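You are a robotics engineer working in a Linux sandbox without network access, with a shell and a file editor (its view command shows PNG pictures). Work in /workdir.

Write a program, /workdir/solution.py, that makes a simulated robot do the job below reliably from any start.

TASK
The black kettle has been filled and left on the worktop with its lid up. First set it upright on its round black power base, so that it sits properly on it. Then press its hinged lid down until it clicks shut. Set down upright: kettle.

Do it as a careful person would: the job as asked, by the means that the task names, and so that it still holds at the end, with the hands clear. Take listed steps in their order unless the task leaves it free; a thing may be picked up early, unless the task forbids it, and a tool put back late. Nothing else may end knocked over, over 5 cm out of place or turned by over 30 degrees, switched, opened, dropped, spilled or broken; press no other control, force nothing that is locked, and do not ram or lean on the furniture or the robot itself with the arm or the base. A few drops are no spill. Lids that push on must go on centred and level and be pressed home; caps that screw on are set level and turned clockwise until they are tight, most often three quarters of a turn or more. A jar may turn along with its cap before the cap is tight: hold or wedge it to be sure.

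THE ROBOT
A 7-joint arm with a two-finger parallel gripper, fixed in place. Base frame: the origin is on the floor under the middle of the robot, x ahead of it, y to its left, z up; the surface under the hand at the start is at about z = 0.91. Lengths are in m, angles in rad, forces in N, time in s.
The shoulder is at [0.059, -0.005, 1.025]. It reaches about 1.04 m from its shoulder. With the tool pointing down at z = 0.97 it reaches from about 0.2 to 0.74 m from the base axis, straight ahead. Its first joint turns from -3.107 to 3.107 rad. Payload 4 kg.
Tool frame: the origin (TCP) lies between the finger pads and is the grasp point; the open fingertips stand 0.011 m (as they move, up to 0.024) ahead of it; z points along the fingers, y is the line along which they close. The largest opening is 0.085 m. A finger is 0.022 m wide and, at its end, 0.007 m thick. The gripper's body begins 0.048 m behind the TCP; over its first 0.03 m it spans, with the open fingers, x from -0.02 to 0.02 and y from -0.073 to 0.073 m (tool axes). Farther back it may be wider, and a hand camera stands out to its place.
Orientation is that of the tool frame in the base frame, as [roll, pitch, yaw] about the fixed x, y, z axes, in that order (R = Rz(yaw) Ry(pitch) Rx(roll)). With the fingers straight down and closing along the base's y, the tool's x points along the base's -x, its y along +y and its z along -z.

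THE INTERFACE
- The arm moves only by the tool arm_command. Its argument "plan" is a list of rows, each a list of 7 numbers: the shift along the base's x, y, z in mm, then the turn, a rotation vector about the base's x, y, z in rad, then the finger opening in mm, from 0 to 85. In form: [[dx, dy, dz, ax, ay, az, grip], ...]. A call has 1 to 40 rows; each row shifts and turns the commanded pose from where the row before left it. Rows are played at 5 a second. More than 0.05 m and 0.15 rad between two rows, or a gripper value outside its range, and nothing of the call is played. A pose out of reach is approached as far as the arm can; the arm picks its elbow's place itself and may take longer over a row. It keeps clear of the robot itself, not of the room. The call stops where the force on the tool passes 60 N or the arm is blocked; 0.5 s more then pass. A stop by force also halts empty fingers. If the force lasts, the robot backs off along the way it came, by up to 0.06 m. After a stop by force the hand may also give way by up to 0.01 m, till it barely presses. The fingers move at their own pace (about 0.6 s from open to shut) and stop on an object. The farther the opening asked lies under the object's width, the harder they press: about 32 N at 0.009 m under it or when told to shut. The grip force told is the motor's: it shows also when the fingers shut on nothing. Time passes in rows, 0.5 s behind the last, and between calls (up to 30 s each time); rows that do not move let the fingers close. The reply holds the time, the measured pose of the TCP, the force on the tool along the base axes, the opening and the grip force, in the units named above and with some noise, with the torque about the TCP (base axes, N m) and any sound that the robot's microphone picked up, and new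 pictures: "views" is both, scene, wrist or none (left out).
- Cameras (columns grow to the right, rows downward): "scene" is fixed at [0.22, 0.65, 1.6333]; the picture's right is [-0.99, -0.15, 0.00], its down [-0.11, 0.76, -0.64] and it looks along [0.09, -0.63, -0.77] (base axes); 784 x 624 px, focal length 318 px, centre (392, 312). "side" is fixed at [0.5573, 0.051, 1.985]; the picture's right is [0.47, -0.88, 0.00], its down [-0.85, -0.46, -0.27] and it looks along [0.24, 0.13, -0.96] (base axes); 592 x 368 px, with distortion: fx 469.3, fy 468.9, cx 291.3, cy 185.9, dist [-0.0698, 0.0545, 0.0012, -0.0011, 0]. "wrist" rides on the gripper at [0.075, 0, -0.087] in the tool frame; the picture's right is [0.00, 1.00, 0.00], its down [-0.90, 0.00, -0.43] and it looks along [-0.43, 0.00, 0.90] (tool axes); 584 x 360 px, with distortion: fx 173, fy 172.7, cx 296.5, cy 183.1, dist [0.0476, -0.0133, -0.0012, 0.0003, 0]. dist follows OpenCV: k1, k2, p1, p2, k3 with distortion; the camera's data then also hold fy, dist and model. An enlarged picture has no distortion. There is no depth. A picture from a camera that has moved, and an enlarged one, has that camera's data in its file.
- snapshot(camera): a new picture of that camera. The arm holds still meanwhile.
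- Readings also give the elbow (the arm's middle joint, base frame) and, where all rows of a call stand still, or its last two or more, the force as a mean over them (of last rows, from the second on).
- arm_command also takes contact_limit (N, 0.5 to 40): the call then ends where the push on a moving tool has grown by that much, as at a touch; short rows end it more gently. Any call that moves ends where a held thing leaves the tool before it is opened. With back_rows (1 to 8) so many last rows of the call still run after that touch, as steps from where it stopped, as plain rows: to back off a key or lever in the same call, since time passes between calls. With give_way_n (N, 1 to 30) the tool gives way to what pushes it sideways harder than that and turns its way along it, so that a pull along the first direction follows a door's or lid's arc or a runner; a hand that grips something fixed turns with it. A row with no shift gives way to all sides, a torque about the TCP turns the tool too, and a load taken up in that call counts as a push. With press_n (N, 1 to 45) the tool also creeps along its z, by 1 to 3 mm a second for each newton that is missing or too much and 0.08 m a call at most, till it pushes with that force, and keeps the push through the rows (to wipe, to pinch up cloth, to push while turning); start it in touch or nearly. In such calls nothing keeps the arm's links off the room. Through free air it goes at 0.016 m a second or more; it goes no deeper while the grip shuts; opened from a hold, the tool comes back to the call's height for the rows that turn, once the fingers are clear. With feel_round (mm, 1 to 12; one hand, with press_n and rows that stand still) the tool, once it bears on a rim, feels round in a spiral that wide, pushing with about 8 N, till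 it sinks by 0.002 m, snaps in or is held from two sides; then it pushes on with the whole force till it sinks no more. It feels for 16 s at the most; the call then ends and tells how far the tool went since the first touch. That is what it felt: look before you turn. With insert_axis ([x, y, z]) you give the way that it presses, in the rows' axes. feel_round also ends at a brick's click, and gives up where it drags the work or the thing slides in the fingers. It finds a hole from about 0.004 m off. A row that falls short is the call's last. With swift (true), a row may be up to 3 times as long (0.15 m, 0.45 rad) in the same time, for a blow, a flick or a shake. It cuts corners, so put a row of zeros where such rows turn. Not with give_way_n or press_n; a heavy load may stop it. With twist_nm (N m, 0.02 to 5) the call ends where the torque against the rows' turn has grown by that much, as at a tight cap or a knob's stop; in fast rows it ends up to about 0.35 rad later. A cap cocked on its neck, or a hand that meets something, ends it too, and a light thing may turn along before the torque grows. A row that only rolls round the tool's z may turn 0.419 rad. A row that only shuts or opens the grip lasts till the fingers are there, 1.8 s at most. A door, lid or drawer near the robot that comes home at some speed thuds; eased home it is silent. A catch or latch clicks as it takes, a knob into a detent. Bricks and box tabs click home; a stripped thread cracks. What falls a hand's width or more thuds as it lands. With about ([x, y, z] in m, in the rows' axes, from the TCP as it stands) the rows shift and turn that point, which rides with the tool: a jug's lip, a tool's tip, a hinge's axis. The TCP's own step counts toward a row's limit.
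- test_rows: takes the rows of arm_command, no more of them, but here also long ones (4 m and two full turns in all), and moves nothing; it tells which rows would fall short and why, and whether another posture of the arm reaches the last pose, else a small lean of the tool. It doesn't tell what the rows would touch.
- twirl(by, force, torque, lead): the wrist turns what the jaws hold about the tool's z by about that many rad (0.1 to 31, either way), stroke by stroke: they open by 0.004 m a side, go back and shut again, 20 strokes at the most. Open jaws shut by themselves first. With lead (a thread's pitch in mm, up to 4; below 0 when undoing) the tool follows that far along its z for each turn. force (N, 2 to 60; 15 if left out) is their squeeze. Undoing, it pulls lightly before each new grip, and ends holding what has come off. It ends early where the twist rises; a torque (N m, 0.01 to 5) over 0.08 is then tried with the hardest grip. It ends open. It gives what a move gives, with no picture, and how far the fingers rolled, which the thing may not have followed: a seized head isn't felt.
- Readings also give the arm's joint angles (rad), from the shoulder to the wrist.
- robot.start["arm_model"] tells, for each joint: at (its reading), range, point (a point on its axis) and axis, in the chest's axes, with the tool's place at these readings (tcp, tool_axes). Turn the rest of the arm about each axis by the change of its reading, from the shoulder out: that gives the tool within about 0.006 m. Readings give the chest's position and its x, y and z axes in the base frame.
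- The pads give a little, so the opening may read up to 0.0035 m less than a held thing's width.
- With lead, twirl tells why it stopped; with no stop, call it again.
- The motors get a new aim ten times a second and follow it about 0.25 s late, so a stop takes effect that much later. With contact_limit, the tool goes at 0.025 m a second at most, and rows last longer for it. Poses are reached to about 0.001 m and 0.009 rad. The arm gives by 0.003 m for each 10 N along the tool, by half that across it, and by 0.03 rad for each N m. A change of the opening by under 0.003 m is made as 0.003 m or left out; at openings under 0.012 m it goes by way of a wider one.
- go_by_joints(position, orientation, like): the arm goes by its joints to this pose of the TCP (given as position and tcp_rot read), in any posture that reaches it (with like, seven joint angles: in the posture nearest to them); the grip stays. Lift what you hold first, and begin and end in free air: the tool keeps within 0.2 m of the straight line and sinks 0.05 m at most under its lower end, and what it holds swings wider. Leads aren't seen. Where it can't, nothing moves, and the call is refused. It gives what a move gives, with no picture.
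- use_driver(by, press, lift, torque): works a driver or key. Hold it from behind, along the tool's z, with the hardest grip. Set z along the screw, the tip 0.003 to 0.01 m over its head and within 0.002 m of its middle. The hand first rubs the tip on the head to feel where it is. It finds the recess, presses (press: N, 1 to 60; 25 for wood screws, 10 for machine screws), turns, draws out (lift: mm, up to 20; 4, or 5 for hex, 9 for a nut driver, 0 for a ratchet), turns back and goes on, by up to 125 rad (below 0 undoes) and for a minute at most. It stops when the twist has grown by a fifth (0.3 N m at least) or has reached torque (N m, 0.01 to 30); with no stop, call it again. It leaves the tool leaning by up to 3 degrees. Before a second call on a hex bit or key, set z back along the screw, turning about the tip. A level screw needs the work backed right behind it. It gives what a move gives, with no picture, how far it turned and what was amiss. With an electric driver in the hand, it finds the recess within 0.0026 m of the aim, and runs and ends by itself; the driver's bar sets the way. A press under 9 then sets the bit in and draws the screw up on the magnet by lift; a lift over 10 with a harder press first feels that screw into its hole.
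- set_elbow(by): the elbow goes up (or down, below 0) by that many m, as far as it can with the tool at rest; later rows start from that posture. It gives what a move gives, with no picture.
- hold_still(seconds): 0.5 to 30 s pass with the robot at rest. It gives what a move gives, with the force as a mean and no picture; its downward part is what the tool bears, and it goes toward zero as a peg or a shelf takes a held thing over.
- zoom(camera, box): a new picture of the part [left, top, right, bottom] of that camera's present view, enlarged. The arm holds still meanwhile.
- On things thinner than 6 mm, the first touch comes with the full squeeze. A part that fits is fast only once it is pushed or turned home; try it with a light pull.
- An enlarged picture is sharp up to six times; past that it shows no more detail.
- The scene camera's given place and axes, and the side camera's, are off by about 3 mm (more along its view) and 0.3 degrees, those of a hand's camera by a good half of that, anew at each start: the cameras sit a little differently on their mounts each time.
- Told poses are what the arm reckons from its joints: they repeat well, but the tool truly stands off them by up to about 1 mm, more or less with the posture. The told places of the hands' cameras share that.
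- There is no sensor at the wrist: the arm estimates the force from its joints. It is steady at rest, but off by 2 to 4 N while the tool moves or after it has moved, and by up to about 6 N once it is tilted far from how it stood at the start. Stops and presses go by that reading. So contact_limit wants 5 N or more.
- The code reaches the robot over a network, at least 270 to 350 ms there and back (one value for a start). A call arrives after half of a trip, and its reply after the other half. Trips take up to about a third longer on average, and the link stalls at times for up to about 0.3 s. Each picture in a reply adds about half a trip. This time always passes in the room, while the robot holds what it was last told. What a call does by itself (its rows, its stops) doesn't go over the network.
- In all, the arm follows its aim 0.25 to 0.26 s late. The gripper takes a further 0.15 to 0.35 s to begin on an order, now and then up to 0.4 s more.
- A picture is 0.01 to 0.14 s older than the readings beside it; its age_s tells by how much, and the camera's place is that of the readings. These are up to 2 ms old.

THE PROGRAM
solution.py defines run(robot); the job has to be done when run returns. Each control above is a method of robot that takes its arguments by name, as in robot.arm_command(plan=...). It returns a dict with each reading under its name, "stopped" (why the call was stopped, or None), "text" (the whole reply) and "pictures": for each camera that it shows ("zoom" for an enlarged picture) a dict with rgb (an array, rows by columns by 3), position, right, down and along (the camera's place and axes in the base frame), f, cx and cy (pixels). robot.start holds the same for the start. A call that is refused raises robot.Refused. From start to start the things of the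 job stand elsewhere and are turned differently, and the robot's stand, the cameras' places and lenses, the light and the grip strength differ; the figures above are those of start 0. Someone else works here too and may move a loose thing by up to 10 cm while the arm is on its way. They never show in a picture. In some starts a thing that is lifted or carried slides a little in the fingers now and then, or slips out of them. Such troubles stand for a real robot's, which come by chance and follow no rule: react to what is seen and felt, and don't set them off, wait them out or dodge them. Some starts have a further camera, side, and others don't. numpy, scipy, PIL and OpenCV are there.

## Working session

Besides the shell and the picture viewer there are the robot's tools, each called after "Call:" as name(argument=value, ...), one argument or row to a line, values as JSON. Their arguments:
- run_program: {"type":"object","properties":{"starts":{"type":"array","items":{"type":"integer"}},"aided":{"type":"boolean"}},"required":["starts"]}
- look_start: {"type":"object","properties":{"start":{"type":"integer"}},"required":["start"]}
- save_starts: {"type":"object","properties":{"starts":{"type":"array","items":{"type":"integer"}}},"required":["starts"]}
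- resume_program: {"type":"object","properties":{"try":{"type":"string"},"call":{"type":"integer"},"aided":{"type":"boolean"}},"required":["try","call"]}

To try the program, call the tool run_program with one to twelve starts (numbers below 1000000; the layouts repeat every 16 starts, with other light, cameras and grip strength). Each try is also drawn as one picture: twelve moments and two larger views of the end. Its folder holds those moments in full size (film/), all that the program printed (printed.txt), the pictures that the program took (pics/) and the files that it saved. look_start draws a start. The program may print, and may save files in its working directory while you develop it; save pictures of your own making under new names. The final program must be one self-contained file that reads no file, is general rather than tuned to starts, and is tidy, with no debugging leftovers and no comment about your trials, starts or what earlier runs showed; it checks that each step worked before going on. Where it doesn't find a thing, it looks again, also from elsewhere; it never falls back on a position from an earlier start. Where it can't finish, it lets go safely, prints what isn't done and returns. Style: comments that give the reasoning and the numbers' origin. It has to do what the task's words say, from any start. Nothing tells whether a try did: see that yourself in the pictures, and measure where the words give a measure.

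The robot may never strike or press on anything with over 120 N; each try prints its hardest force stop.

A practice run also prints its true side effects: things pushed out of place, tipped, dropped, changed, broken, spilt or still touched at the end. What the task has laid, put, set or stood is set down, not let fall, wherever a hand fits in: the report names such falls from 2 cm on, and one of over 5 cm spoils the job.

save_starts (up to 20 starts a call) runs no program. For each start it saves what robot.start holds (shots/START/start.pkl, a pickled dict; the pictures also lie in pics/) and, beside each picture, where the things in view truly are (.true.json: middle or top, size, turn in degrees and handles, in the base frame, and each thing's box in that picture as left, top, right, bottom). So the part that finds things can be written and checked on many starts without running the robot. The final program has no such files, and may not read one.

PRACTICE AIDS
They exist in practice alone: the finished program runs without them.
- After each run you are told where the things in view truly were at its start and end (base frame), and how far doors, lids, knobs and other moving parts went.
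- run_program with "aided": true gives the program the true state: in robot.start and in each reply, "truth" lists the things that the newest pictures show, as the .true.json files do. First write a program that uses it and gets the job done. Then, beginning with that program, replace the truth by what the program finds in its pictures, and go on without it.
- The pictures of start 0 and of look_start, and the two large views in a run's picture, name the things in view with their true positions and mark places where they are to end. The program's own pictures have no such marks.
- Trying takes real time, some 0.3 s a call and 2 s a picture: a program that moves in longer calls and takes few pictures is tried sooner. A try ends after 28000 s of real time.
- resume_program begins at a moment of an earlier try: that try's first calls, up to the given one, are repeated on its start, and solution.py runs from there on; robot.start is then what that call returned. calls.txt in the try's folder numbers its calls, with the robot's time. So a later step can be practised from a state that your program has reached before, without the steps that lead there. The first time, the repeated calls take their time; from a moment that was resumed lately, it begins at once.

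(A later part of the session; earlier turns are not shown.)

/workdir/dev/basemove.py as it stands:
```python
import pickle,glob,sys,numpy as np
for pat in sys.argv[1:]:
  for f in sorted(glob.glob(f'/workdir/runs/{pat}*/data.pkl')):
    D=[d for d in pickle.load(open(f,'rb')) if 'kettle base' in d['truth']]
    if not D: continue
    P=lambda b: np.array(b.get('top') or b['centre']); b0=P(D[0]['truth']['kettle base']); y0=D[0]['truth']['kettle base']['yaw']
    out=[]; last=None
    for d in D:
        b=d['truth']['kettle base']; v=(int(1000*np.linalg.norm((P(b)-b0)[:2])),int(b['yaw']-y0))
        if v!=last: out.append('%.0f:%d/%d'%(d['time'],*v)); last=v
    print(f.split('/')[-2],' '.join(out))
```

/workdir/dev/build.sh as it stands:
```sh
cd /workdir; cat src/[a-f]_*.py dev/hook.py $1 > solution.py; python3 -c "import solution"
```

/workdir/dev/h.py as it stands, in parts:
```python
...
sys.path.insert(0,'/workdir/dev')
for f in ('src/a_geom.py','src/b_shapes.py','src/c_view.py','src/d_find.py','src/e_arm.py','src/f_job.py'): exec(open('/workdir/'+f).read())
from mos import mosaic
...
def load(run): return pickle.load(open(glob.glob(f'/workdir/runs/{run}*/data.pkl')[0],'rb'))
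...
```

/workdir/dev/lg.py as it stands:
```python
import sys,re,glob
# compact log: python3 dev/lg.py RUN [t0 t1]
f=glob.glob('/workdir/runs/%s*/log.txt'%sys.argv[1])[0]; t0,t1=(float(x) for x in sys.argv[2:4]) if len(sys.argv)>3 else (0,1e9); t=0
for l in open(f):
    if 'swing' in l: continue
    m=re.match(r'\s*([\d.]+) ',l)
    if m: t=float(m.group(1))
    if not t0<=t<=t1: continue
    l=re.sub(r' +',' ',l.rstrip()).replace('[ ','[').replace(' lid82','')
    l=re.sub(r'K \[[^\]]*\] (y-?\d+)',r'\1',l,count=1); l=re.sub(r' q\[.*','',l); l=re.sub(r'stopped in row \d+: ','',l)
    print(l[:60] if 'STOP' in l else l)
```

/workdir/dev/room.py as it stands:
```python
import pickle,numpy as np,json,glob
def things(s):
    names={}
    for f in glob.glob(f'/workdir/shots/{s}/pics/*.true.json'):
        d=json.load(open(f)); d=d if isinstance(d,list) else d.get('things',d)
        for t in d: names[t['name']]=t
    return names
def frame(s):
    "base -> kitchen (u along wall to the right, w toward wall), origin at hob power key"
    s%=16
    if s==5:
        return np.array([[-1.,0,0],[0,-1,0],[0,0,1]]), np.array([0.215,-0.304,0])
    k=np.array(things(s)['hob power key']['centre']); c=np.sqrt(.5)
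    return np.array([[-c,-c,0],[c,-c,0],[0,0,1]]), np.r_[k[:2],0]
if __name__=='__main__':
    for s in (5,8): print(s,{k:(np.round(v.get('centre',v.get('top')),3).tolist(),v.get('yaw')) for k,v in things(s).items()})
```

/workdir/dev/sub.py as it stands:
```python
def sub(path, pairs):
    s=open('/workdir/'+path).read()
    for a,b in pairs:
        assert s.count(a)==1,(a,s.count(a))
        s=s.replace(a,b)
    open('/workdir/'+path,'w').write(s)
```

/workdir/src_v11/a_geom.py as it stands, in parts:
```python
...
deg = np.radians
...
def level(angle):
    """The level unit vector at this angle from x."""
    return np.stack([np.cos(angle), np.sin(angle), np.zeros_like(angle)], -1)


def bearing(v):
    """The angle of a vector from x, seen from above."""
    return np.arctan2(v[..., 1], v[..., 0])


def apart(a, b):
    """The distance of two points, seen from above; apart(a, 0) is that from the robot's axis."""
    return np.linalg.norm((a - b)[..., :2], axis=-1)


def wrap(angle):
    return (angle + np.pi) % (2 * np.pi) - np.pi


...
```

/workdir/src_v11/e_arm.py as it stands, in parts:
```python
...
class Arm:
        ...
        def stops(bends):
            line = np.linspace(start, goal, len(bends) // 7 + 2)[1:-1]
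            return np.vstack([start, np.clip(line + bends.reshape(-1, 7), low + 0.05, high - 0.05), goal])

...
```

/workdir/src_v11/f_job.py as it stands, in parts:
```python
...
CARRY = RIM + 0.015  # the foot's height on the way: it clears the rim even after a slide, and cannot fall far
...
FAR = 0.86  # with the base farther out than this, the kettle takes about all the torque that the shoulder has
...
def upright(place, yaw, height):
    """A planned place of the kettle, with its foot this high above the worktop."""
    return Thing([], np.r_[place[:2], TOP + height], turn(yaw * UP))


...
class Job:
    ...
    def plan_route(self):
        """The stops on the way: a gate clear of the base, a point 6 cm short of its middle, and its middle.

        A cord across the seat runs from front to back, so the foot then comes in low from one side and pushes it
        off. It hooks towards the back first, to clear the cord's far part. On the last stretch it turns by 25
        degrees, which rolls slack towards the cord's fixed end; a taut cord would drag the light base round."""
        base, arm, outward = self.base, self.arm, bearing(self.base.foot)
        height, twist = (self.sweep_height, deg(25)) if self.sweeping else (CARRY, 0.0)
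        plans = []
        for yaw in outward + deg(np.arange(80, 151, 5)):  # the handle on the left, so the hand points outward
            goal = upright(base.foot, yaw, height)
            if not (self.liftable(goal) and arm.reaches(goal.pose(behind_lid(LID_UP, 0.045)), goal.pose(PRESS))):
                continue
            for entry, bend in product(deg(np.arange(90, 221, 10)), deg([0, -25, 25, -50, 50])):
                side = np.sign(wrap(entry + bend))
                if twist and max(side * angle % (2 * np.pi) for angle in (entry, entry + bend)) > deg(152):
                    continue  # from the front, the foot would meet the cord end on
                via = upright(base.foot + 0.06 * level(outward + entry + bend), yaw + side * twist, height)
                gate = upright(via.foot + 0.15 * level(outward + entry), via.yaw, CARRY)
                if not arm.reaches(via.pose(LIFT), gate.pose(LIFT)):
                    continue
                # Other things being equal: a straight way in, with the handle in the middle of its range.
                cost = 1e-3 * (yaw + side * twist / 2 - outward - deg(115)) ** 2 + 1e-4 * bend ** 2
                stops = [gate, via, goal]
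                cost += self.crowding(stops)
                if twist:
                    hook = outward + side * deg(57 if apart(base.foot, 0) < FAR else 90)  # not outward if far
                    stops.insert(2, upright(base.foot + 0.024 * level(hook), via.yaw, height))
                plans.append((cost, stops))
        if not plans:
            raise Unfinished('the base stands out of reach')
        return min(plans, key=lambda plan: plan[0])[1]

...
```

```bash
cd /workdir; grep -E ' (hold|ready) ' runs/067_start125/log.txt | head -34 | sed -E 's/^ *([0-9.]+) +([a-z]+) .* y(-?[0-9]+) ln.* B s[0-9.]+ k-b(\[[^]]*\]).* q(.*)/\1 y\3 \4 \5/; s/ +/ /g' | awk 'NR%2==1' ; grep -E "REFUSED|STOP" runs/067_start125/log.txt | cut -c1-120; python3 -c "
import pickle; m=pickle.load(open('shots/13/start.pkl','rb'))['arm_model']; print(m['range'])"; sed -n 1,60p dev/sim.py
```

```text
46.5 y157 [-178 305 0] [-1.2 1. -1.3 1.8 -0.1 0.7 1.7]
62.4 y158 [-174 306 42] [-1. 1. -1.4 1.7 0. 0.6 1.8]
73.7 y126 [-138 205 32] [-0.9 0.8 -1.2 1.8 -0.1 0.1 1.5]
87.9 y116 [-113 156 29] [-0.9 0.9 -1.3 1.8 -1.6 -0.2 3. ]
95.6 y116 [-108 151 28] [-0.9 1.1 -1.5 1.8 -1.5 -0.5 3.1]
104.0 y116 [-105 148 27] [-0.9 1. -1.5 1.7 -1.5 -0.4 3.1]
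112.2 y116 [-105 147 27] [-0.9 1. -1.5 1.7 -1.5 -0.4 3.1]
120.2 y115 [-104 141 28] [-0.9 1. -1.5 1.7 -1.6 -0.4 3.1]
128.7 y114 [-104 138 28] [-0.9 1. -1.5 1.7 -1.5 -0.5 3.1]
137.0 y112 [-104 130 27] [-0.9 1.1 -1.5 1.7 -1.5 -0.5 3.1]
145.3 y111 [-104 127 26] [-0.9 1. -1.5 1.7 -1.5 -0.4 3. ]
153.5 y112 [-100 127 30] [-0.9 1. -1.5 1.7 -1.5 -0.4 3. ]
164.0 y107 [-77 98 28] [-0.9 1. -1.4 1.6 -1.5 -0.4 3. ]
175.4 y103 [-55 70 27] [-0.8 1. -1.3 1.5 -1.6 -0.4 3.1]
184.1 y95 [-34 39 32] [-0.8 1. -1.2 1.4 -1.6 -0.4 3. ]
193.3 y96 [-25 29 24] [-0.8 1.1 -1.4 1.4 -1.5 -0.5 3.1]
204.7 y93 [-3 7 28] [-0.8 1.1 -1.3 1.2 -1.5 -0.4 3.1]
   STOP stopped in row 12: the force on the tool changed by as much as was asked; the commanded po
   STOP stopped in row 13: the force on the tool changed by as much as was asked; the commanded po
[[-3.05433, 3.05433], [-2.19911, 2.19911], [-3.05433, 3.05433], [0.03491, 2.53073], [-3.05433, 3.05433], [-2.04204, 2.04204], [-3.05433, 3.05433]]
"""offline kinematic run of the job's motions; reports least clearances"""
import sys,pickle,types,glob; sys.path.insert(0,'/workdir/dev')
import numpy as np
from kin import Kin
import room
src=''.join(open(f).read() for f in sorted(glob.glob('/workdir/src/[a-f]_*.py')))
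exec(src)
from scipy.spatial import ConvexHull,cKDTree
def dense(p,s):
    H=ConvexHull(p,qhull_options='QJ'); out=[]
    for a,b,c in p[H.simplices]:
        n=int(max(np.linalg.norm(a-b),np.linalg.norm(a-c),np.linalg.norm(b-c))/s)+1
        i,j=np.mgrid[:n+1,:n+1]; m=i+j<=n; out.append(a+np.outer(i[m]/n,b-a)+np.outer(j[m]/n,c-a))
    out=np.vstack(out); return out[np.unique(np.round(out/s*1.2),axis=0,return_index=True)[1]]
KT={l:cKDTree(np.vstack([dense(p,0.005) for p in kettle_parts(l)])) for l in (LID_UP,0.0)}
HP={}
def hp(g):
    g=round(g/10)*10
    if g not in HP: HP[g]=np.vstack([dense(p,0.015) for p in hand_parts(g/1000)])
    return HP[g]
BOX=dict(cupb=([-0.78,0.265,1.425],[-0.165,0.6,2.2]),hood=([-0.17,0.125,1.535],[0.45,0.6,1.8]),cupb2=([0.44,0.265,1.425],[1.2,0.6,2.2]),wall=([-2,0.585,0],[2,1,3]),
 toaster=([-0.61,0.30,0.9],[-0.45,0.54,1.10]),roll=([0.44,0.15,0.9],[0.6,0.32,1.21]),mugs=([-0.85,0.28,0.9],[-0.66,0.46,1.22]),top=([-2,-0.03,0.5],[2,0.6,0.915]))
import os; VERBOSE=os.environ.get('V')
class Refused(Exception): pass
class Fake:
    Refused=Refused
    def __init__(s,layout):
        s.start=pickle.load(open(f'/workdir/shots/{layout}/start.pkl','rb')); s.k=Kin(s.start['arm_model'],np.array(s.start['chest position'])); s.q=np.array(s.start['joint angles']); s.g=85; s.F=room.frame(layout)
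        s.worst={}; s.tag=''; s.job=None; s.swings=0; s.short=0
    def reply(s):
        p,R,P,A=s.k.fk(s.q)
        return {'position':p,'tcp_rot':Rotation.from_matrix(R).as_euler('xyz'),'joint angles':s.q.copy(),'force':[0,0,0],'text':'heard click' if s.job.presses else '','stopped':None,'finger_gap':0.023 if s.g==15 else 0.044 if s.g==39 else s.g/1000,'grip_force':20,'elbow':P[3],'time':0}
    def check(s,kind):
        p,R,P,A=s.k.fk(s.q); h=hp(s.g)@R.T+p
        c=np.vstack([np.linspace(P[1],P[3],8),np.linspace(P[3],P[5],8),np.linspace(P[5],P[6],4)]); rad=np.r_[np.zeros(len(h)),[0.05]*20]
        pts=np.vstack([h,c]); K=(pts-s.F[1])@s.F[0].T
        fn=[f for f in names() if f in('survey','find_kettle','find_base','get_ready','withdraw','place','swivel','shut_lid','draw_in','rise','carry','approach','put_down')]
        tag='/'.join(fn[::-1])+':'+kind
        def note(n,d):
            if d<s.worst.get(n,(9,))[0]: s.worst[n]=(d,tag)
        for n,(lo,hi) in BOX.items():
            e=np.maximum(np.array(lo)-K,K-np.array(hi)); d=np.linalg.norm(np.maximum(e,0),axis=1)+np.minimum(e.max(1),0)
            note(n,(d-rad).min())
        for n,(c,rr,top) in dict(stew=((-0.011,0.381),0.085,1.025),stewknob=((-0.011,0.381),0.02,1.056),stewear=((-0.105,0.381),0.03,1.01),sauce=((0.095,0.197),0.079,1.015),sauceknob=((0.095,0.197),0.02,1.046)).items():
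            e=np.c_[np.linalg.norm(K[:,:2]-c,axis=1)-rr,K[:,2]-top]; note(n,(np.linalg.norm(np.maximum(e,0),axis=1)+np.minimum(e.max(1),0)-rad).min())
        if fn[0] in('survey','find_kettle','find_base','get_ready','draw_in','rise'):
            k=s.true; note('kettle',(KT[s.lid].query((pts-k.foot)@k.axes,distance_upper_bound=0.2)[0]-rad).min())
        if fn[0] not in('draw_in','survey'): note('limit',(np.minimum(s.q-s.k.lim[:,0],s.k.lim[:,1]-s.q)).min()/4)
    def solve(s,p,R,q,drift=0.0,n=8):
        for it in range(n):
            pp,RR,J=s.k.jac(q); e=np.r_[p-pp,Rotation.from_matrix(R@RR.T).as_rotvec()]
            _,_,P,A=s.k.fk(q)
            if it and np.abs(e).max()<3e-4: break
            Jp=J.T@np.linalg.inv(J@J.T+1e-4*np.eye(6)); lim=np.maximum(np.abs(q)-s.k.lim[:,1]+0.15,0)*np.sign(q)
            dq=Jp@e+(np.eye(7)-Jp@J)@(drift*np.r_[np.cross(A[:3],P[3]-P[:3])[:,2],0,0,0,0]-lim)*(it==0); q=q+dq*min(1,0.3/np.abs(dq).max())
        return q,np.abs(e).max()
    def arm_command(s,plan,**kw):
        p,R,_,_=s.k.fk(s.q)
        for i,r in enumerate(plan):
            if kw.get('contact_limit') in (9,6) and i>len(plan)*(0.15 if kw['contact_limit']==9 else 0.5): break
```

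```bash
cd /workdir; grep route runs/065_start{306,318}/log.txt | cut -c1-140; python3 dev/basemove.py 065_start306 065_start318; python3 - <<'EOF'
exec(open('dev/sub.py').read())
sub('src/f_job.py',[('''        """The stops on the way: a gate clear of the base, a point 6 cm short of its middle, and its middle.

        A cord across the seat runs from front to back, so the foot then comes in low from one side and pushes it
        off. It hooks towards the back first, to clear the cord's far part. On the last stretch it turns by 25
        degrees, which rolls slack towards the cord's fixed end; a taut cord would drag the light base round."""
        base, arm, outward = self.base, self.arm, bearing(self.base.foot)
        height, twist = (self.sweep_height, deg(25)) if self.sweeping else (CARRY, 0.0)
''','''        """The stops on the way: a gate clear of the base, a point just short of its middle, and its middle.

        A cord across the seat runs from the front up to the wall, so the foot then comes in low from one side and
        pushes it off. A taut cord would drag the light base round, and two things keep it slack. The kettle hooks
        towards the back first, so that it meets the cord high up, where the way round it is shorter. And it turns
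        by 35 degrees on the last stretch, which rolls the cord towards the end that is fixed in the base."""
        base, arm, outward = self.base, self.arm, bearing(self.base.foot)
        height, short, twist = (self.sweep_height, 0.07, deg(35)) if self.sweeping else (CARRY, 0.06, 0.0)
'''),
('''                if twist and max(side * angle % (2 * np.pi) for angle in (entry, entry + bend)) > deg(152):
                    continue  # from the front, the foot would meet the cord end on
                via = upright(base.foot + 0.06 * level(outward + entry + bend), yaw + side * twist, height)
''','''                if twist and (abs(wrap(entry)) > deg(152) or abs(wrap(entry + bend)) > deg(117)):
                    continue  # from farther in front, the foot would meet the cord low down or end on
                via = upright(base.foot + short * level(outward + entry + bend), yaw + side * twist, height)
'''),
('''                # Other things being equal: a straight way in, with the handle in the middle of its range.
                cost = 1e-3 * (yaw + side * twist / 2 - outward - deg(115)) ** 2 + 1e-4 * bend ** 2
''','''                # Other things being equal: a straight way in, with the handle ending in the middle of its range.
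                cost = 1e-3 * (yaw - outward - deg(115)) ** 2 + 1e-4 * bend ** 2
'''),
('''                    hook = outward + side * deg(57 if apart(base.foot, 0) < FAR else 90)  # not outward if far
                    stops.insert(2, upright(base.foot + 0.024 * level(hook), via.yaw, height))
''','''                    stops.insert(2, upright(base.foot + 0.038 * level(outward + side * deg(70)), via.yaw, height))
''')])
EOF
cat dev/rp.py | head -30; cat dev/replan.py | head -30
```

```text
runs/065_start306/log.txt: 23.0 route     [-51.0, 199.0, 131.0] [3.0, 59.0, 131.0] [15.0, 18.0, 131.0] 1.0 0.0
runs/065_start318/log.txt: 23.4 route     [-70.0, 197.0, 154.0] [-20.0, 56.0, 154.0] [16.0, 17.0, 154.0] 1.0 0.0
065_start306 13:0/0 119:1/1 124:3/3 127:9/7 130:9/8 156:13/10
065_start318 13:0/0
from h import *
def pic(run,n):
    f=glob.glob(f'/workdir/runs/{run}/pics/{n:03d}_*.png')[0]; j=json.load(open(f[:-4]+'.json')); j['rgb']=cv2.imread(f)[:,:,::-1].copy(); return j
from h import *
class Rb:
    def __init__(s,n): s.start=pickle.load(open(f'/workdir/shots/{n}/start.pkl','rb'))
def setup(run):
    D=load(run); n=int(run.split('start')[1])%16
    i=[k for k,x in enumerate(D) if x.get('tag')=='base'][0]
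    j=[k for k,x in enumerate(D) if x.get('tag')=='find'][0]
    job=Job(Rb(n))
    wide=[vw(D[i-3]),vw(D[i-2])]; z=[vw(D[i-1]),vw(D[i])]
    kv=[vw(D[j-1]),vw(D[j])]
    g=plane(np.r_[0.7,0,TOP],0.7)
    job.kettle=search_kettle(kv,g,LID_UP,None); job.base=search_base(z,g,job.kettle)
    job.worktop=Worktop(wide+wide[:1],job.base,job.kettle); job.cord=cord_on_seat(z[0],job.base,job.kettle)
    return job
if __name__=='__main__':
  ims=[]
  for run in sys.argv[1:]:
    job=setup(run); base=job.base
    st=job.plan_route()
    print(run,[np.r_[(k.foot-base.foot)[:2]*1000,np.degrees(k.yaw)].astype(int).tolist() for k in st], 'out %.0f'%np.degrees(bearing(base.foot)))
    out=bearing(base.foot)
    print('  liftable', [int(np.degrees(y-out)+.5) for y in out+deg(np.arange(60,200,5)) if job.liftable(upright(base.foot,y,SWEEP))])
    print('  lid ok', [int(np.degrees(y-out)+.5) for y in out+deg(np.arange(60,200,5)) if job.arm.reaches(*[upright(base.foot,y,SWEEP).pose(p) for p in (behind_lid(LID_UP,.045),PRESS)])])
    im=np.where(job.worktop.room[...,None]>0,(220,220,220),(90,90,90)).astype(np.uint8); im=cv2.resize(im,None,fx=5,fy=5,interpolation=0)
    def P(p): c=(p-job.worktop.corner)/0.002+2.5; return (int(c[1]),int(c[0]))
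    cv2.circle(im,P(base.foot),45,(0,0,0),1)
    for k in [job.kettle]+list(st):
        cv2.circle(im,P(k.foot),39,(0,0,255),1)
        pts=[k.foot+k.axes@np.array(p) for p in [(0.078,0,0),(0.137,0,0),(0.16,-0.02,0),(0.18,0.06,0),(0.16,0.12,0)]]
        cv2.polylines(im,[np.array([P(p) for p in pts])],False,(255,0,0),1)
```

```bash
cd /workdir/dev; python3 replan.py 067_start317 067_start125 064_start13 064_start221 065_start306 065_start318 2>&1 | cut -c1-200
```

```text
067_start317 [[-101, 190, 136], [-13, 68, 136], [21, 31, 136], [0, 0, 101]] out -14
  liftable [65, 70, 75, 80, 85, 90, 95, 100, 105, 110, 115, 120, 125, 130, 135, 140, 145, 150, 155, 160]
  lid ok [65, 70, 75, 80, 85, 90, 95, 100, 105, 110, 115, 120, 125]
067_start125 [[-101, 189, 131], [-13, 68, 131], [21, 31, 131], [0, 0, 96]] out -14
  liftable [65, 70, 75, 80, 85, 90, 95, 100, 105, 110, 115, 120, 125, 130, 135, 140, 145, 150, 155, 160]
  lid ok [65, 70, 75, 80, 85, 90, 95, 100, 105, 110, 115, 120, 125]
064_start13 [[-101, 189, 136], [-13, 68, 136], [21, 31, 136], [0, 0, 101]] out -14
  liftable [65, 70, 75, 80, 85, 90, 95, 100, 105, 110, 115, 120, 125, 130, 135, 140, 145, 150, 155, 160]
  lid ok [65, 70, 75, 80, 85, 90, 95, 100, 105, 110, 115, 120, 125]
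064_start221 [[-101, 189, 136], [-13, 68, 136], [21, 31, 136], [0, 0, 101]] out -14
  liftable [65, 70, 75, 80, 85, 90, 95, 100, 105, 110, 115, 120, 125, 130, 135, 140, 145, 150, 155, 160]
  lid ok [65, 70, 75, 80, 85, 90, 95, 100, 105, 110, 115, 120, 125]
065_start306 [[-89, 181, 146], [10, 69, 146], [18, 33, 146], [0, 0, 111]] out -8
  liftable [60, 65, 70, 75, 80, 85, 90, 95, 100, 105, 110, 115, 120, 125, 130, 135, 140, 145, 150, 155, 160, 165, 170]
  lid ok [60, 65, 70, 75, 80, 85, 90, 95, 100, 105, 110, 115, 120, 125, 130, 135, 140, 145]
065_start318 [[-113, 183, 154], [-17, 67, 154], [19, 32, 154], [0, 0, 119]] out -10
  liftable [60, 65, 70, 75, 80, 85, 90, 95, 100, 105, 110, 115, 120, 125, 130, 135, 140, 145, 150, 155, 160, 165, 170]
  lid ok [60, 65, 70, 75, 80, 85, 90, 95, 100, 105, 110, 115, 120, 125, 130, 135, 140]
```

View /workdir/m.png

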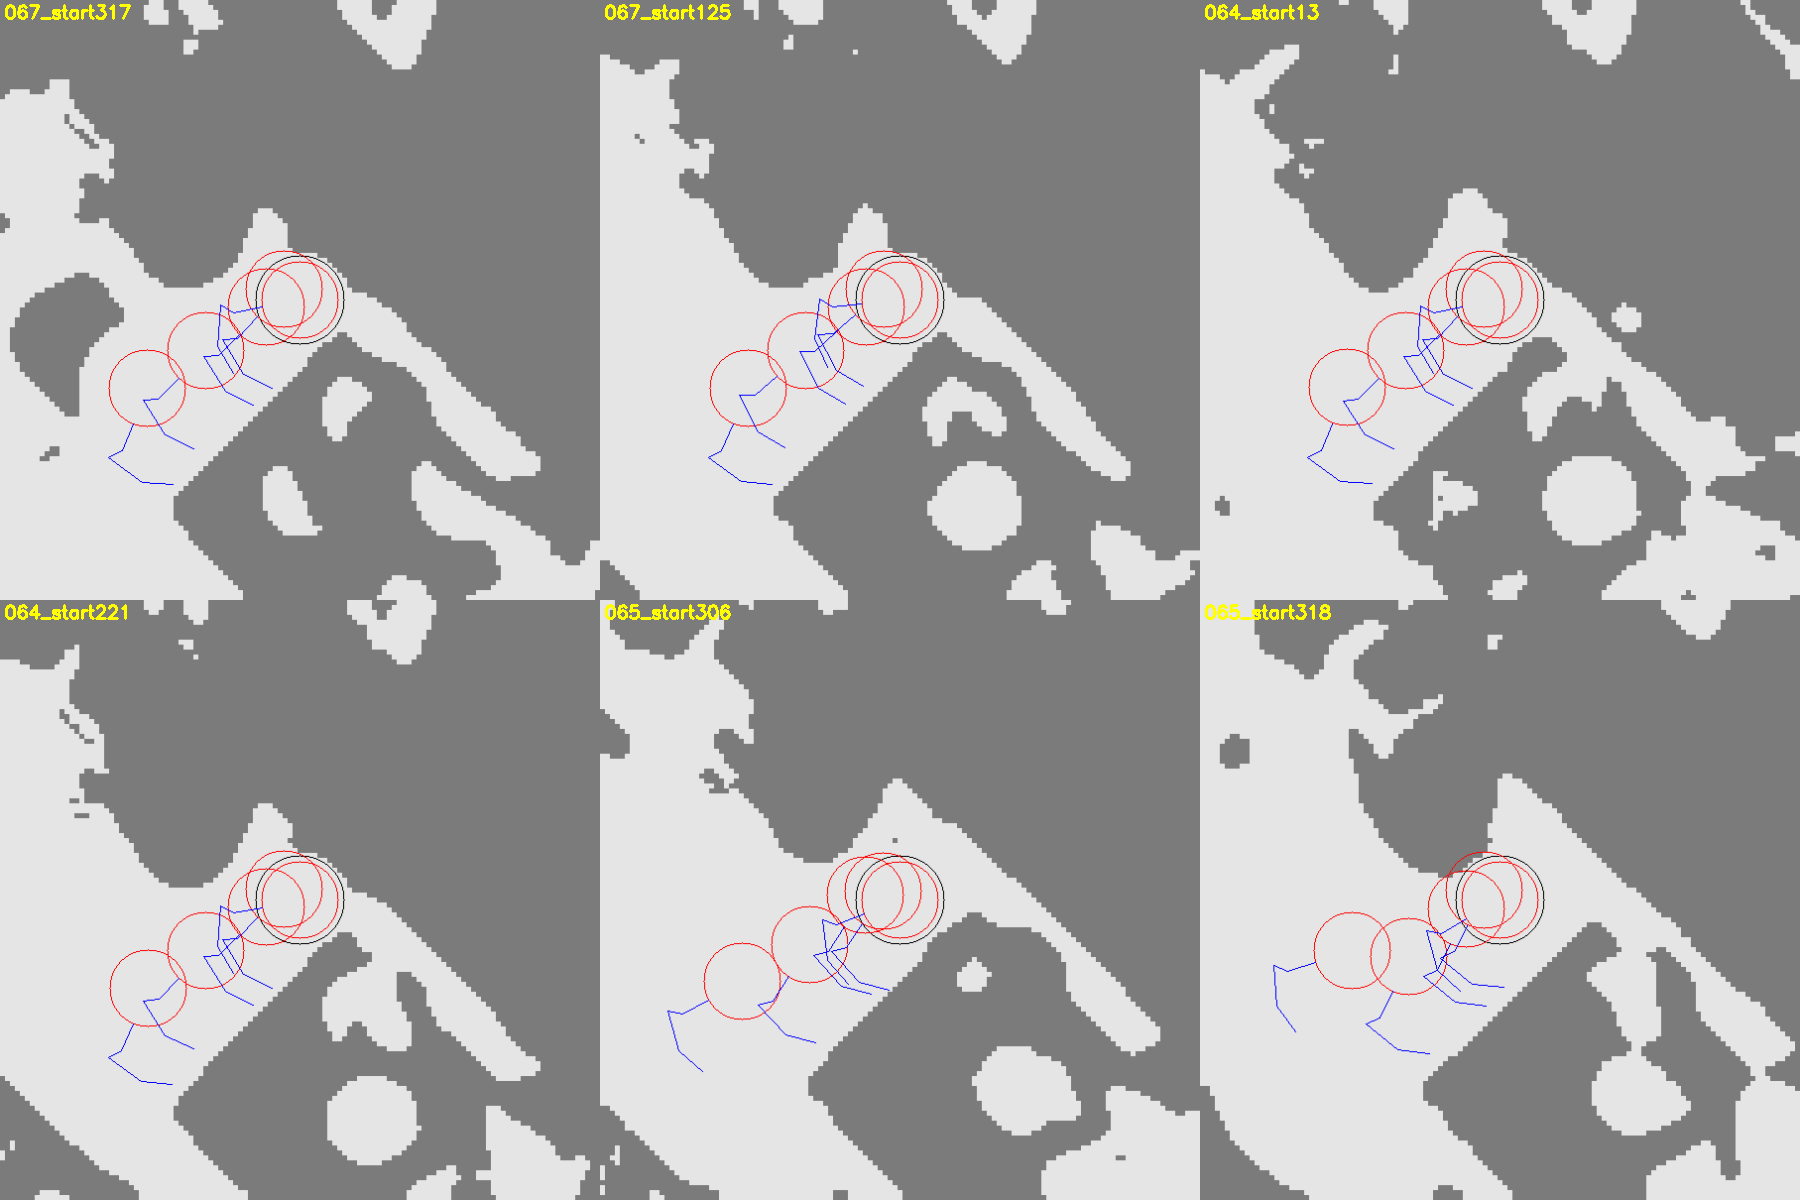

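```bash
cd /workdir; sh dev/build.sh
```

```text
(no output)
```

Call:
run_program(
  starts=[333,125,317,318],
  aided=true,
)

```text
start 333: the program ran to its end; ended at 1374 s after 720 calls; force stops 0; side effects: none; picture: runs/073_start333/film.png
truly, at the start (base frame, m): kettle middle [0.68, 0.1, 1.008], turned 157.0 degrees; kettle base top [0.887, -0.221, 0.927], turned 52.0 degrees; kettle lid middle [0.659, 0.108, 1.166], turned to 81.9 degrees (shut 0.0, open 82.0); hob power key middle [0.367, -0.063, 0.916], slid to -0.0 (shut 0.0, open 0.002); hob minus key middle [0.339, -0.091, 0.916], slid to -0.0 (shut 0.0, open 0.002); hob plus key middle [0.31, -0.12, 0.916], slid to -0.0 (shut 0.0, open 0.002); hob one zone key middle [0.268, -0.162, 0.916], slid to -0.0 (shut 0.0, open 0.002); pan lid middle [0.438, -0.269, 1.021], turned -135.0 degrees; hob two zone key middle [0.24, -0.19, 0.916], slid to -0.0 (shut 0.0, open 0.002); hob three zone key middle [0.211, -0.218, 0.916], slid to -0.0 (shut 0.0, open 0.002); saucepan middle [0.422, -0.322, 0.967], turned -107.0 degrees; hob four zone key middle [0.183, -0.247, 0.916], slid to -0.0 (shut 0.0, open 0.002); kettle switch middle [0.695, 0.198, 0.932], turned to -0.0 degrees (shut 0.0, open 14.0); pan lid middle [0.643, -0.325, 1.031], turned -135.0 degrees
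truly, at the end (base frame, m): kettle middle [0.749, 0.002, 1.008], turned 131.0 degrees; kettle base top [0.884, -0.201, 0.927], turned 70.0 degrees; kettle lid middle [0.735, 0.018, 1.166], turned to 81.8 degrees (shut 0.0, open 82.0); kettle switch middle [0.806, 0.084, 0.932], turned to 0.0 degrees (shut 0.0, open 14.0); kettle cord middle [0.862, -0.21, 1.02]; pan lid middle [0.643, -0.325, 1.031], turned -135.0 degrees; pan lid middle [0.438, -0.269, 1.021], turned -135.0 degrees; kettle plug middle [0.981, -0.254, 1.2], turned -134.0 degrees
truly, parts that move: kettle lid turns from 0 (shut) to 82 (open) degrees: 81.9 at the start, 81.7 to 82 on the way, 81.8 at the end; hob power key slides from 0 (shut) to 2 (open) mm: -0 at the start, -0 to -0 on the way, -0 at the end; hob minus key slides from 0 (shut) to 2 (open) mm: -0 at the start, -0 to -0 on the way, -0 at the end; hob plus key slides from 0 (shut) to 2 (open) mm: -0 at the start, -0 to -0 on the way, -0 at the end; hob one zone key slides from 0 (shut) to 2 (open) mm: -0 at the start, -0 to -0 on the way, -0 at the end; hob two zone key slides from 0 (shut) to 2 (open) mm: -0 at the start, -0 to -0 on the way, -0 at the end; hob three zone key slides from 0 (shut) to 2 (open) mm: -0 at the start, -0 to -0 on the way, -0 at the end; hob four zone key slides from 0 (shut) to 2 (open) mm: -0 at the start, -0 to -0 on the way, -0 at the end
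Not done: setting the kettle on its base and pressing its lid shut (too many attempts).

start 125: the program ran to its end; ended at 258 s after 141 calls; force stops 0; side effects: none; picture: runs/073_start125/film.png
truly, at the start (base frame, m): kettle middle [0.68, 0.1, 1.008], turned 157.0 degrees; kettle base top [0.887, -0.221, 0.927], turned 52.0 degrees; kettle lid middle [0.659, 0.108, 1.166], turned to 81.9 degrees (shut 0.0, open 82.0); hob power key middle [0.367, -0.063, 0.916], slid to -0.0 (shut 0.0, open 0.002); hob minus key middle [0.339, -0.091, 0.916], slid to -0.0 (shut 0.0, open 0.002); hob plus key middle [0.31, -0.12, 0.916], slid to -0.0 (shut 0.0, open 0.002); hob one zone key middle [0.268, -0.162, 0.916], slid to -0.0 (shut 0.0, open 0.002); pan lid middle [0.438, -0.269, 1.021], turned -135.0 degrees; hob two zone key middle [0.24, -0.19, 0.916], slid to -0.0 (shut 0.0, open 0.002); hob three zone key middle [0.211, -0.218, 0.916], slid to -0.0 (shut 0.0, open 0.002); saucepan middle [0.422, -0.322, 0.967], turned -107.0 degrees; dryer dial middle [0.371, -0.043, 0.762], turned to 0.0 degrees (shut 0.0, open 300.0); hob four zone key middle [0.183, -0.247, 0.916], slid to -0.0 (shut 0.0, open 0.002); kettle switch middle [0.695, 0.198, 0.932], turned to -0.0 degrees (shut 0.0, open 14.0); pan lid middle [0.643, -0.325, 1.031], turned -135.0 degrees
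truly, at the end (base frame, m): kettle middle [0.873, -0.191, 1.024], turned 115.0 degrees; kettle base top [0.887, -0.225, 0.927], turned 55.0 degrees; kettle lid middle [0.885, -0.216, 1.125], turned to -0.0 degrees (shut 0.0, open 82.0); kettle cord middle [0.856, -0.241, 1.03]; pan lid middle [0.438, -0.269, 1.021], turned -135.0 degrees; pan lid middle [0.643, -0.325, 1.031], turned -135.0 degrees
truly, parts that move: kettle lid turns from 0 (shut) to 82 (open) degrees: 81.9 at the start, -0 to 82 on the way, -0 at the end; hob power key slides from 0 (shut) to 2 (open) mm: -0 at the start, -0 to -0 on the way, -0 at the end; hob minus key slides from 0 (shut) to 2 (open) mm: -0 at the start, -0 to -0 on the way, -0 at the end; hob plus key slides from 0 (shut) to 2 (open) mm: -0 at the start, -0 to -0 on the way, -0 at the end; hob one zone key slides from 0 (shut) to 2 (open) mm: -0 at the start, -0 to -0 on the way, -0 at the end; hob two zone key slides from 0 (shut) to 2 (open) mm: -0 at the start, -0 to -0 on the way, -0 at the end; hob three zone key slides from 0 (shut) to 2 (open) mm: -0 at the start, -0 to -0 on the way, -0 at the end; dryer dial turns from 0 (shut) to 300 (open) degrees: 0 at the start, 0 to 0 on the way, 0 at the end
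Done: the kettle sits on its base, and its lid has clicked shut.

start 317: the program ran to its end; ended at 236 s after 132 calls; force stops 0; side effects: none; picture: runs/073_start317/film.png
truly, at the start (base frame, m): kettle middle [0.68, 0.1, 1.008], turned 157.0 degrees; kettle base top [0.887, -0.221, 0.927], turned 52.0 degrees; kettle lid middle [0.659, 0.108, 1.166], turned to 81.9 degrees (shut 0.0, open 82.0); hob power key middle [0.367, -0.063, 0.916], slid to -0.0 (shut 0.0, open 0.002); hob minus key middle [0.339, -0.091, 0.916], slid to -0.0 (shut 0.0, open 0.002); hob plus key middle [0.31, -0.12, 0.916], slid to -0.0 (shut 0.0, open 0.002); hob one zone key middle [0.268, -0.162, 0.916], slid to -0.0 (shut 0.0, open 0.002); pan lid middle [0.438, -0.269, 1.021], turned -135.0 degrees; hob two zone key middle [0.24, -0.19, 0.916], slid to -0.0 (shut 0.0, open 0.002); hob three zone key middle [0.211, -0.218, 0.916], slid to -0.0 (shut 0.0, open 0.002); saucepan middle [0.422, -0.322, 0.967], turned -107.0 degrees; hob four zone key middle [0.183, -0.247, 0.916], slid to -0.0 (shut 0.0, open 0.002); kettle switch middle [0.695, 0.198, 0.932], turned to -0.0 degrees (shut 0.0, open 14.0); pan lid middle [0.643, -0.325, 1.031], turned -135.0 degrees
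truly, at the end (base frame, m): kettle middle [0.875, -0.19, 1.024], turned 111.0 degrees; kettle base top [0.887, -0.225, 0.927], turned 55.0 degrees; kettle lid middle [0.884, -0.216, 1.125], turned to -0.0 degrees (shut 0.0, open 82.0); kettle cord middle [0.856, -0.24, 1.031]; pan lid middle [0.438, -0.269, 1.021], turned -135.0 degrees; pan lid middle [0.643, -0.325, 1.031], turned -135.0 degrees
truly, parts that move: kettle lid turns from 0 (shut) to 82 (open) degrees: 81.9 at the start, -0 to 82 on the way, -0 at the end; hob power key slides from 0 (shut) to 2 (open) mm: -0 at the start, -0 to -0 on the way, -0 at the end; hob minus key slides from 0 (shut) to 2 (open) mm: -0 at the start, -0 to -0 on the way, -0 at the end; hob plus key slides from 0 (shut) to 2 (open) mm: -0 at the start, -0 to -0 on the way, -0 at the end; hob one zone key slides from 0 (shut) to 2 (open) mm: -0 at the start, -0 to -0 on the way, -0 at the end; hob two zone key slides from 0 (shut) to 2 (open) mm: -0 at the start, -0 to -0 on the way, -0 at the end; hob three zone key slides from 0 (shut) to 2 (open) mm: -0 at the start, -0 to -0 on the way, -0 at the end; hob four zone key slides from 0 (shut) to 2 (open) mm: -0 at the start, -0 to -0 on the way, -0 at the end
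Done: the kettle sits on its base, and its lid has clicked shut.

start 318: the program ran to its end; ended at 235 s after 122 calls; force stops 0; side effects: none; picture: runs/073_start318/film.png
truly, at the start (base frame, m): kettle middle [0.71, 0.178, 1.008], turned 108.0 degrees; kettle base top [0.823, -0.149, 0.927], turned 58.0 degrees; kettle lid middle [0.703, 0.199, 1.166], turned to 81.9 degrees (shut 0.0, open 82.0); hob power key middle [0.332, -0.098, 0.916], slid to -0.0 (shut 0.0, open 0.002); hob minus key middle [0.303, -0.127, 0.916], slid to -0.0 (shut 0.0, open 0.002); dryer water tank middle [0.636, 0.06, 0.762], slid to 0.0 (shut 0.0, open 0.26); pan lid middle [0.403, -0.304, 1.021], turned -135.0 degrees; kettle switch middle [0.794, 0.231, 0.932], turned to -0.0 degrees (shut 0.0, open 14.0); dryer dial middle [0.336, -0.079, 0.762], turned to 0.0 degrees (shut 0.0, open 300.0); hob one zone key middle [0.233, -0.197, 0.916], slid to -0.0 (shut 0.0, open 0.002); kettle cord middle [0.827, -0.192, 1.03]; saucepan middle [0.387, -0.357, 0.967], turned -107.0 degrees; toaster browning dial middle [0.892, 0.048, 0.948], turned to 100.0 degrees (shut 0.0, open 250.0); kettle base middle [0.823, -0.149, 0.921], turned 58.0 degrees; pan lid middle [0.608, -0.361, 1.031], turned -135.0 degrees
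truly, at the end (base frame, m): kettle middle [0.808, -0.12, 1.024], turned 126.0 degrees; kettle base top [0.823, -0.149, 0.927], turned 58.0 degrees; kettle lid middle [0.824, -0.143, 1.125], turned to -0.0 degrees (shut 0.0, open 82.0)
truly, parts that move: kettle lid turns from 0 (shut) to 82 (open) degrees: 81.9 at the start, -0 to 81.9 on the way, -0 at the end; hob power key slides from 0 (shut) to 2 (open) mm: -0 at the start, -0 to -0 on the way, -0 at the end; hob minus key slides from 0 (shut) to 2 (open) mm: -0 at the start, -0 to -0 on the way, -0 at the end; dryer water tank slides from 0 (shut) to 260 (open) mm: 0 at the start, 0 to 0 on the way, 0 at the end; kettle switch turns from 0 (shut) to 14 (open) degrees: -0 at the start, -0 to -0 on the way, 0 at the end; dryer dial turns from 0 (shut) to 300 (open) degrees: 0 at the start, 0 to 0 on the way, 0 at the end; hob one zone key slides from 0 (shut) to 2 (open) mm: -0 at the start, -0 to -0 on the way, -0 at the end; toaster browning dial turns from 0 (shut) to 250 (open) degrees: 100 at the start, 100 to 100 on the way, 100 at the end
Done: the kettle sits on its base, and its lid has clicked shut.
```

```bash
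cd /workdir; cp final_v4.py solution.py; python3 dev/basemove.py 073 | cut -c1-400; python3 dev/lg.py 073_start333 95 300 | grep -vE 'elbow|find' | sed -E 's/ey[-0-9.]+ //' | cut -c1-165 | head -48
```

```text
073_start125 13:0/0 148:1/1 155:3/3 182:4/3
073_start317 13:0/0 141:1/1 144:3/3 161:4/3
073_start318 13:0/0
073_start333 12:0/0 151:1/1 404:2/2 626:2/3 796:3/2 802:4/2 935:21/18 1204:20/18
 96.4 hold y142 ln[0.2 0.6] s0.49 B s0.46 k-b[-35 101 25] | eK[1 1 -2] eB[3 0] T k-b[-32 100 27] ln[0.4 -0.1] by52 n73 | F[-1 1 -10] g42.2/21
100.5 hold y141 ln[-0.3 -2.1] s0.51 B s0.46 k-b[-27 81 28] | eK[-1 -1 -2] eB[3 0] T k-b[-23 82 30] ln[0.1 -1.2] by52 n65 | F[0 2 -10] g42.2/22
104.1 hold y139 ln[-0.4 -1. ] s0.55 B s0.41 k-b[-17 66 27] | eK[-2 -2 -1] eB[3 0] T k-b[-12 68 28] ln[-0.1 0.6] by52 n51 | F[0 0 -9] g42.2/21
107.5 hold y139 ln[0.1 -0.2] s0.55 B s0.40 k-b[-6 53 27] | eK[-2 -2 -1] eB[3 0] T k-b[-1 55 28] ln[0.5 1.1] by52 n40 | F[-1 0 -9] g42.9/21
111.7 hold y141 ln[-0.3 -0.1] s0.54 B s0.38 k-b[9 43 26] | eK[-3 -2 -2] eB[3 0] T k-b[15 46 28] ln[0.2 1.4] by52 n26 | F[0 2 -9] g42.9/21
117.6 hold y140 ln[0.6 -0.1] s0.57 B s0.33 k-b[24 28 26] | eK[-4 -6 0] eB[0 1] T k-b[28 35 25] ln[0.2 1.7] by52 n16 | F[0 3 -10] g42.9/22
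121.2 hold y135 ln[0.6 0.5] s0.57 B s0.38 k-b[20 26 32] | eK[-6 -8 0] eB[3 0] T k-b[29 33 33] ln[0.7 2.8] by52 n35 | F[0 2 -10] g42.2/21
125.0 hold y127 ln[0.4 0. ] s0.29 B s0.38 k-b[13 19 29] | eK[-20 -18 -1] eB[3 0] T k-b[36 37 30] ln[0.8 5.3] by52 n35 | F[-1 3 -10] g42.2/21
128.7 hold y131 ln[1.1 1.9] s0.52 B s0.31 k-b[31 28 29] | eK[-5 -4 0] eB[3 0] T k-b[39 32 29] ln[1.3 3.4] by52 n56 | F[-2 4 -10] g41.9/19
 STOP the held thing left the tool; the commanded pose is no
133.3 lost y112 ln[-0.9 0.2] s0.52 B s0.31 k-b[3 7 31] | eK[-36 -20 6] eB[2 0] T k-b[41 27 25] ln[3.7 2.4] by53 | F[-2 -2 3] g40.3/5
133.3 down y112 ln[-0.9 0.2] s0.52 B s0.31 k-b[3 7 31] | eK[-36 -20 6] eB[2 0] T k-b[41 27 25] ln[3.7 2.4] by53 | F[-2 -2 3] g40.3/5
160.6 kettle y134 ln[2.9 1.4] s0.43 B s0.31 k-b[33 24 24] | eK[-7 -3 -1] eB[2 0] T k-b[42 27 25] ln[3.5 3.2] by53 | F[-2 -4 1] g48.8/0
166.0 base y132 ln[3.1 2.8] s0.55 B s0.44 k-b[37 26 25] | eK[-3 -2 -1] eB[1 -1] T k-b[42 27 25] ln[3.5 3.2] by53 | F[-1 -2 -2] g48.8/0
166.0 route [-101.0, 190.0, 136.0] [-13.0, 68.0, 136.0] [21.0, 31.0, 136.0] 1.0 0.0
196.8 ready y133 ln[3.6 3.2] s0.52 B s0.44 k-b[40 27 25] | eK[0 -1 0] eB[1 -1] T k-b[42 27 25] ln[3.5 3.2] by53 | F[-2 -1 6] g48.8/0
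209.3 hold y136 ln[2.1 3.6] s0.43 B s0.42 k-b[42 36 21] | eK[7 9 -6] eB[3 0] T k-b[38 26 27] ln[3.6 4. ] by53 n35 | F[-1 2 -10] g43.2/21
212.7 hold y135 ln[-0.9 -0.1] s0.42 B s0.34 k-b[40 35 22] | eK[5 11 -8] eB[3 0] T k-b[38 24 29] ln[2.3 2.3] by53 n42 | F[-2 3 -9] g42.9/17
217.7 hold y136 ln[5.2 1.6] s0.46 B s0.47 k-b[9 73 69] | eK[4 3 -4] eB[4 0] T k-b[8 69 73] ln[5.6 2.9] by53 n69 | F[0 1 -10] g43.2/20
221.9 hold y135 ln[0.3 0.4] s0.52 B s0.48 k-b[10 71 44] | eK[0 0 -1] eB[4 0] T k-b[13 72 45] ln[0.6 1.8] by53 n65 | F[1 0 -9] g43.2/20
227.5 hold y137 ln[0.2 -0.2] s0.48 B s0.52 k-b[-37 120 38] | eK[4 0 -1] eB[4 0] T k-b[-36 120 39] ln[0.1 1.1] by53 n90 | F[0 0 -9] g43.2/21
232.1 hold y138 ln[0.6 -0.7] s0.53 B s0.53 k-b[-73 163 34] | eK[7 3 -6] eB[4 0] T k-b[-77 160 40] ln[0.5 1.2] by53 n109 | F[0 0 -9] g43.2/20
236.8 hold y136 ln[-0.3 -0.3] s0.56 B s0.53 k-b[-106 190 37] | eK[7 5 -7] eB[4 0] T k-b[-109 185 44] ln[-0.2 1.4] by53 n109 | F[0 -1 -10] g43.2/20
 STOP the force on the tool changed by as much as was asked;
244.2 down y136 ln[0.3 -0.7] s0.56 B s0.53 k-b[-106 188 -6] | eK[8 4 -7] eB[4 0] T k-b[-109 184 1] ln[0.5 1.3] by53 | F[1 1 -4] g43.2/20
261.2 kettle y131 ln[0. -0.] s0.42 B s0.53 k-b[-113 183 0] | eK[2 0 0] eB[4 0] T k-b[-110 183 0] ln[0.1 0.1] by53 | F[0 -2 3] g46.5/0
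265.9 base y131 ln[0. -0.] s0.42 B s0.58 k-b[-110 184 0] | eK[2 0 0] eB[1 -1] T k-b[-110 183 0] ln[0.1 0.1] by53 | F[-1 -2 0] g46.5/0
265.9 route [-101.0, 190.0, 135.0] [-13.0, 68.0, 135.0] [21.0, 31.0, 135.0] 1.0 0.0
287.0 ready y131 ln[0. 0.] s0.54 B s0.58 k-b[-109 184 0] | eK[3 0 0] eB[1 -1] T k-b[-110 183 0] ln[0.1 0.1] by53 | F[-1 -1 4] g46.5/0
298.7 hold y131 ln[-0.6 1.3] s0.49 B s0.53 k-b[-113 184 0] | eK[5 6 -2] eB[6 0] T k-b[-112 178 2] ln[1.6 0.1] by53 n109 | F[-1 0 2] g42.9/18
```

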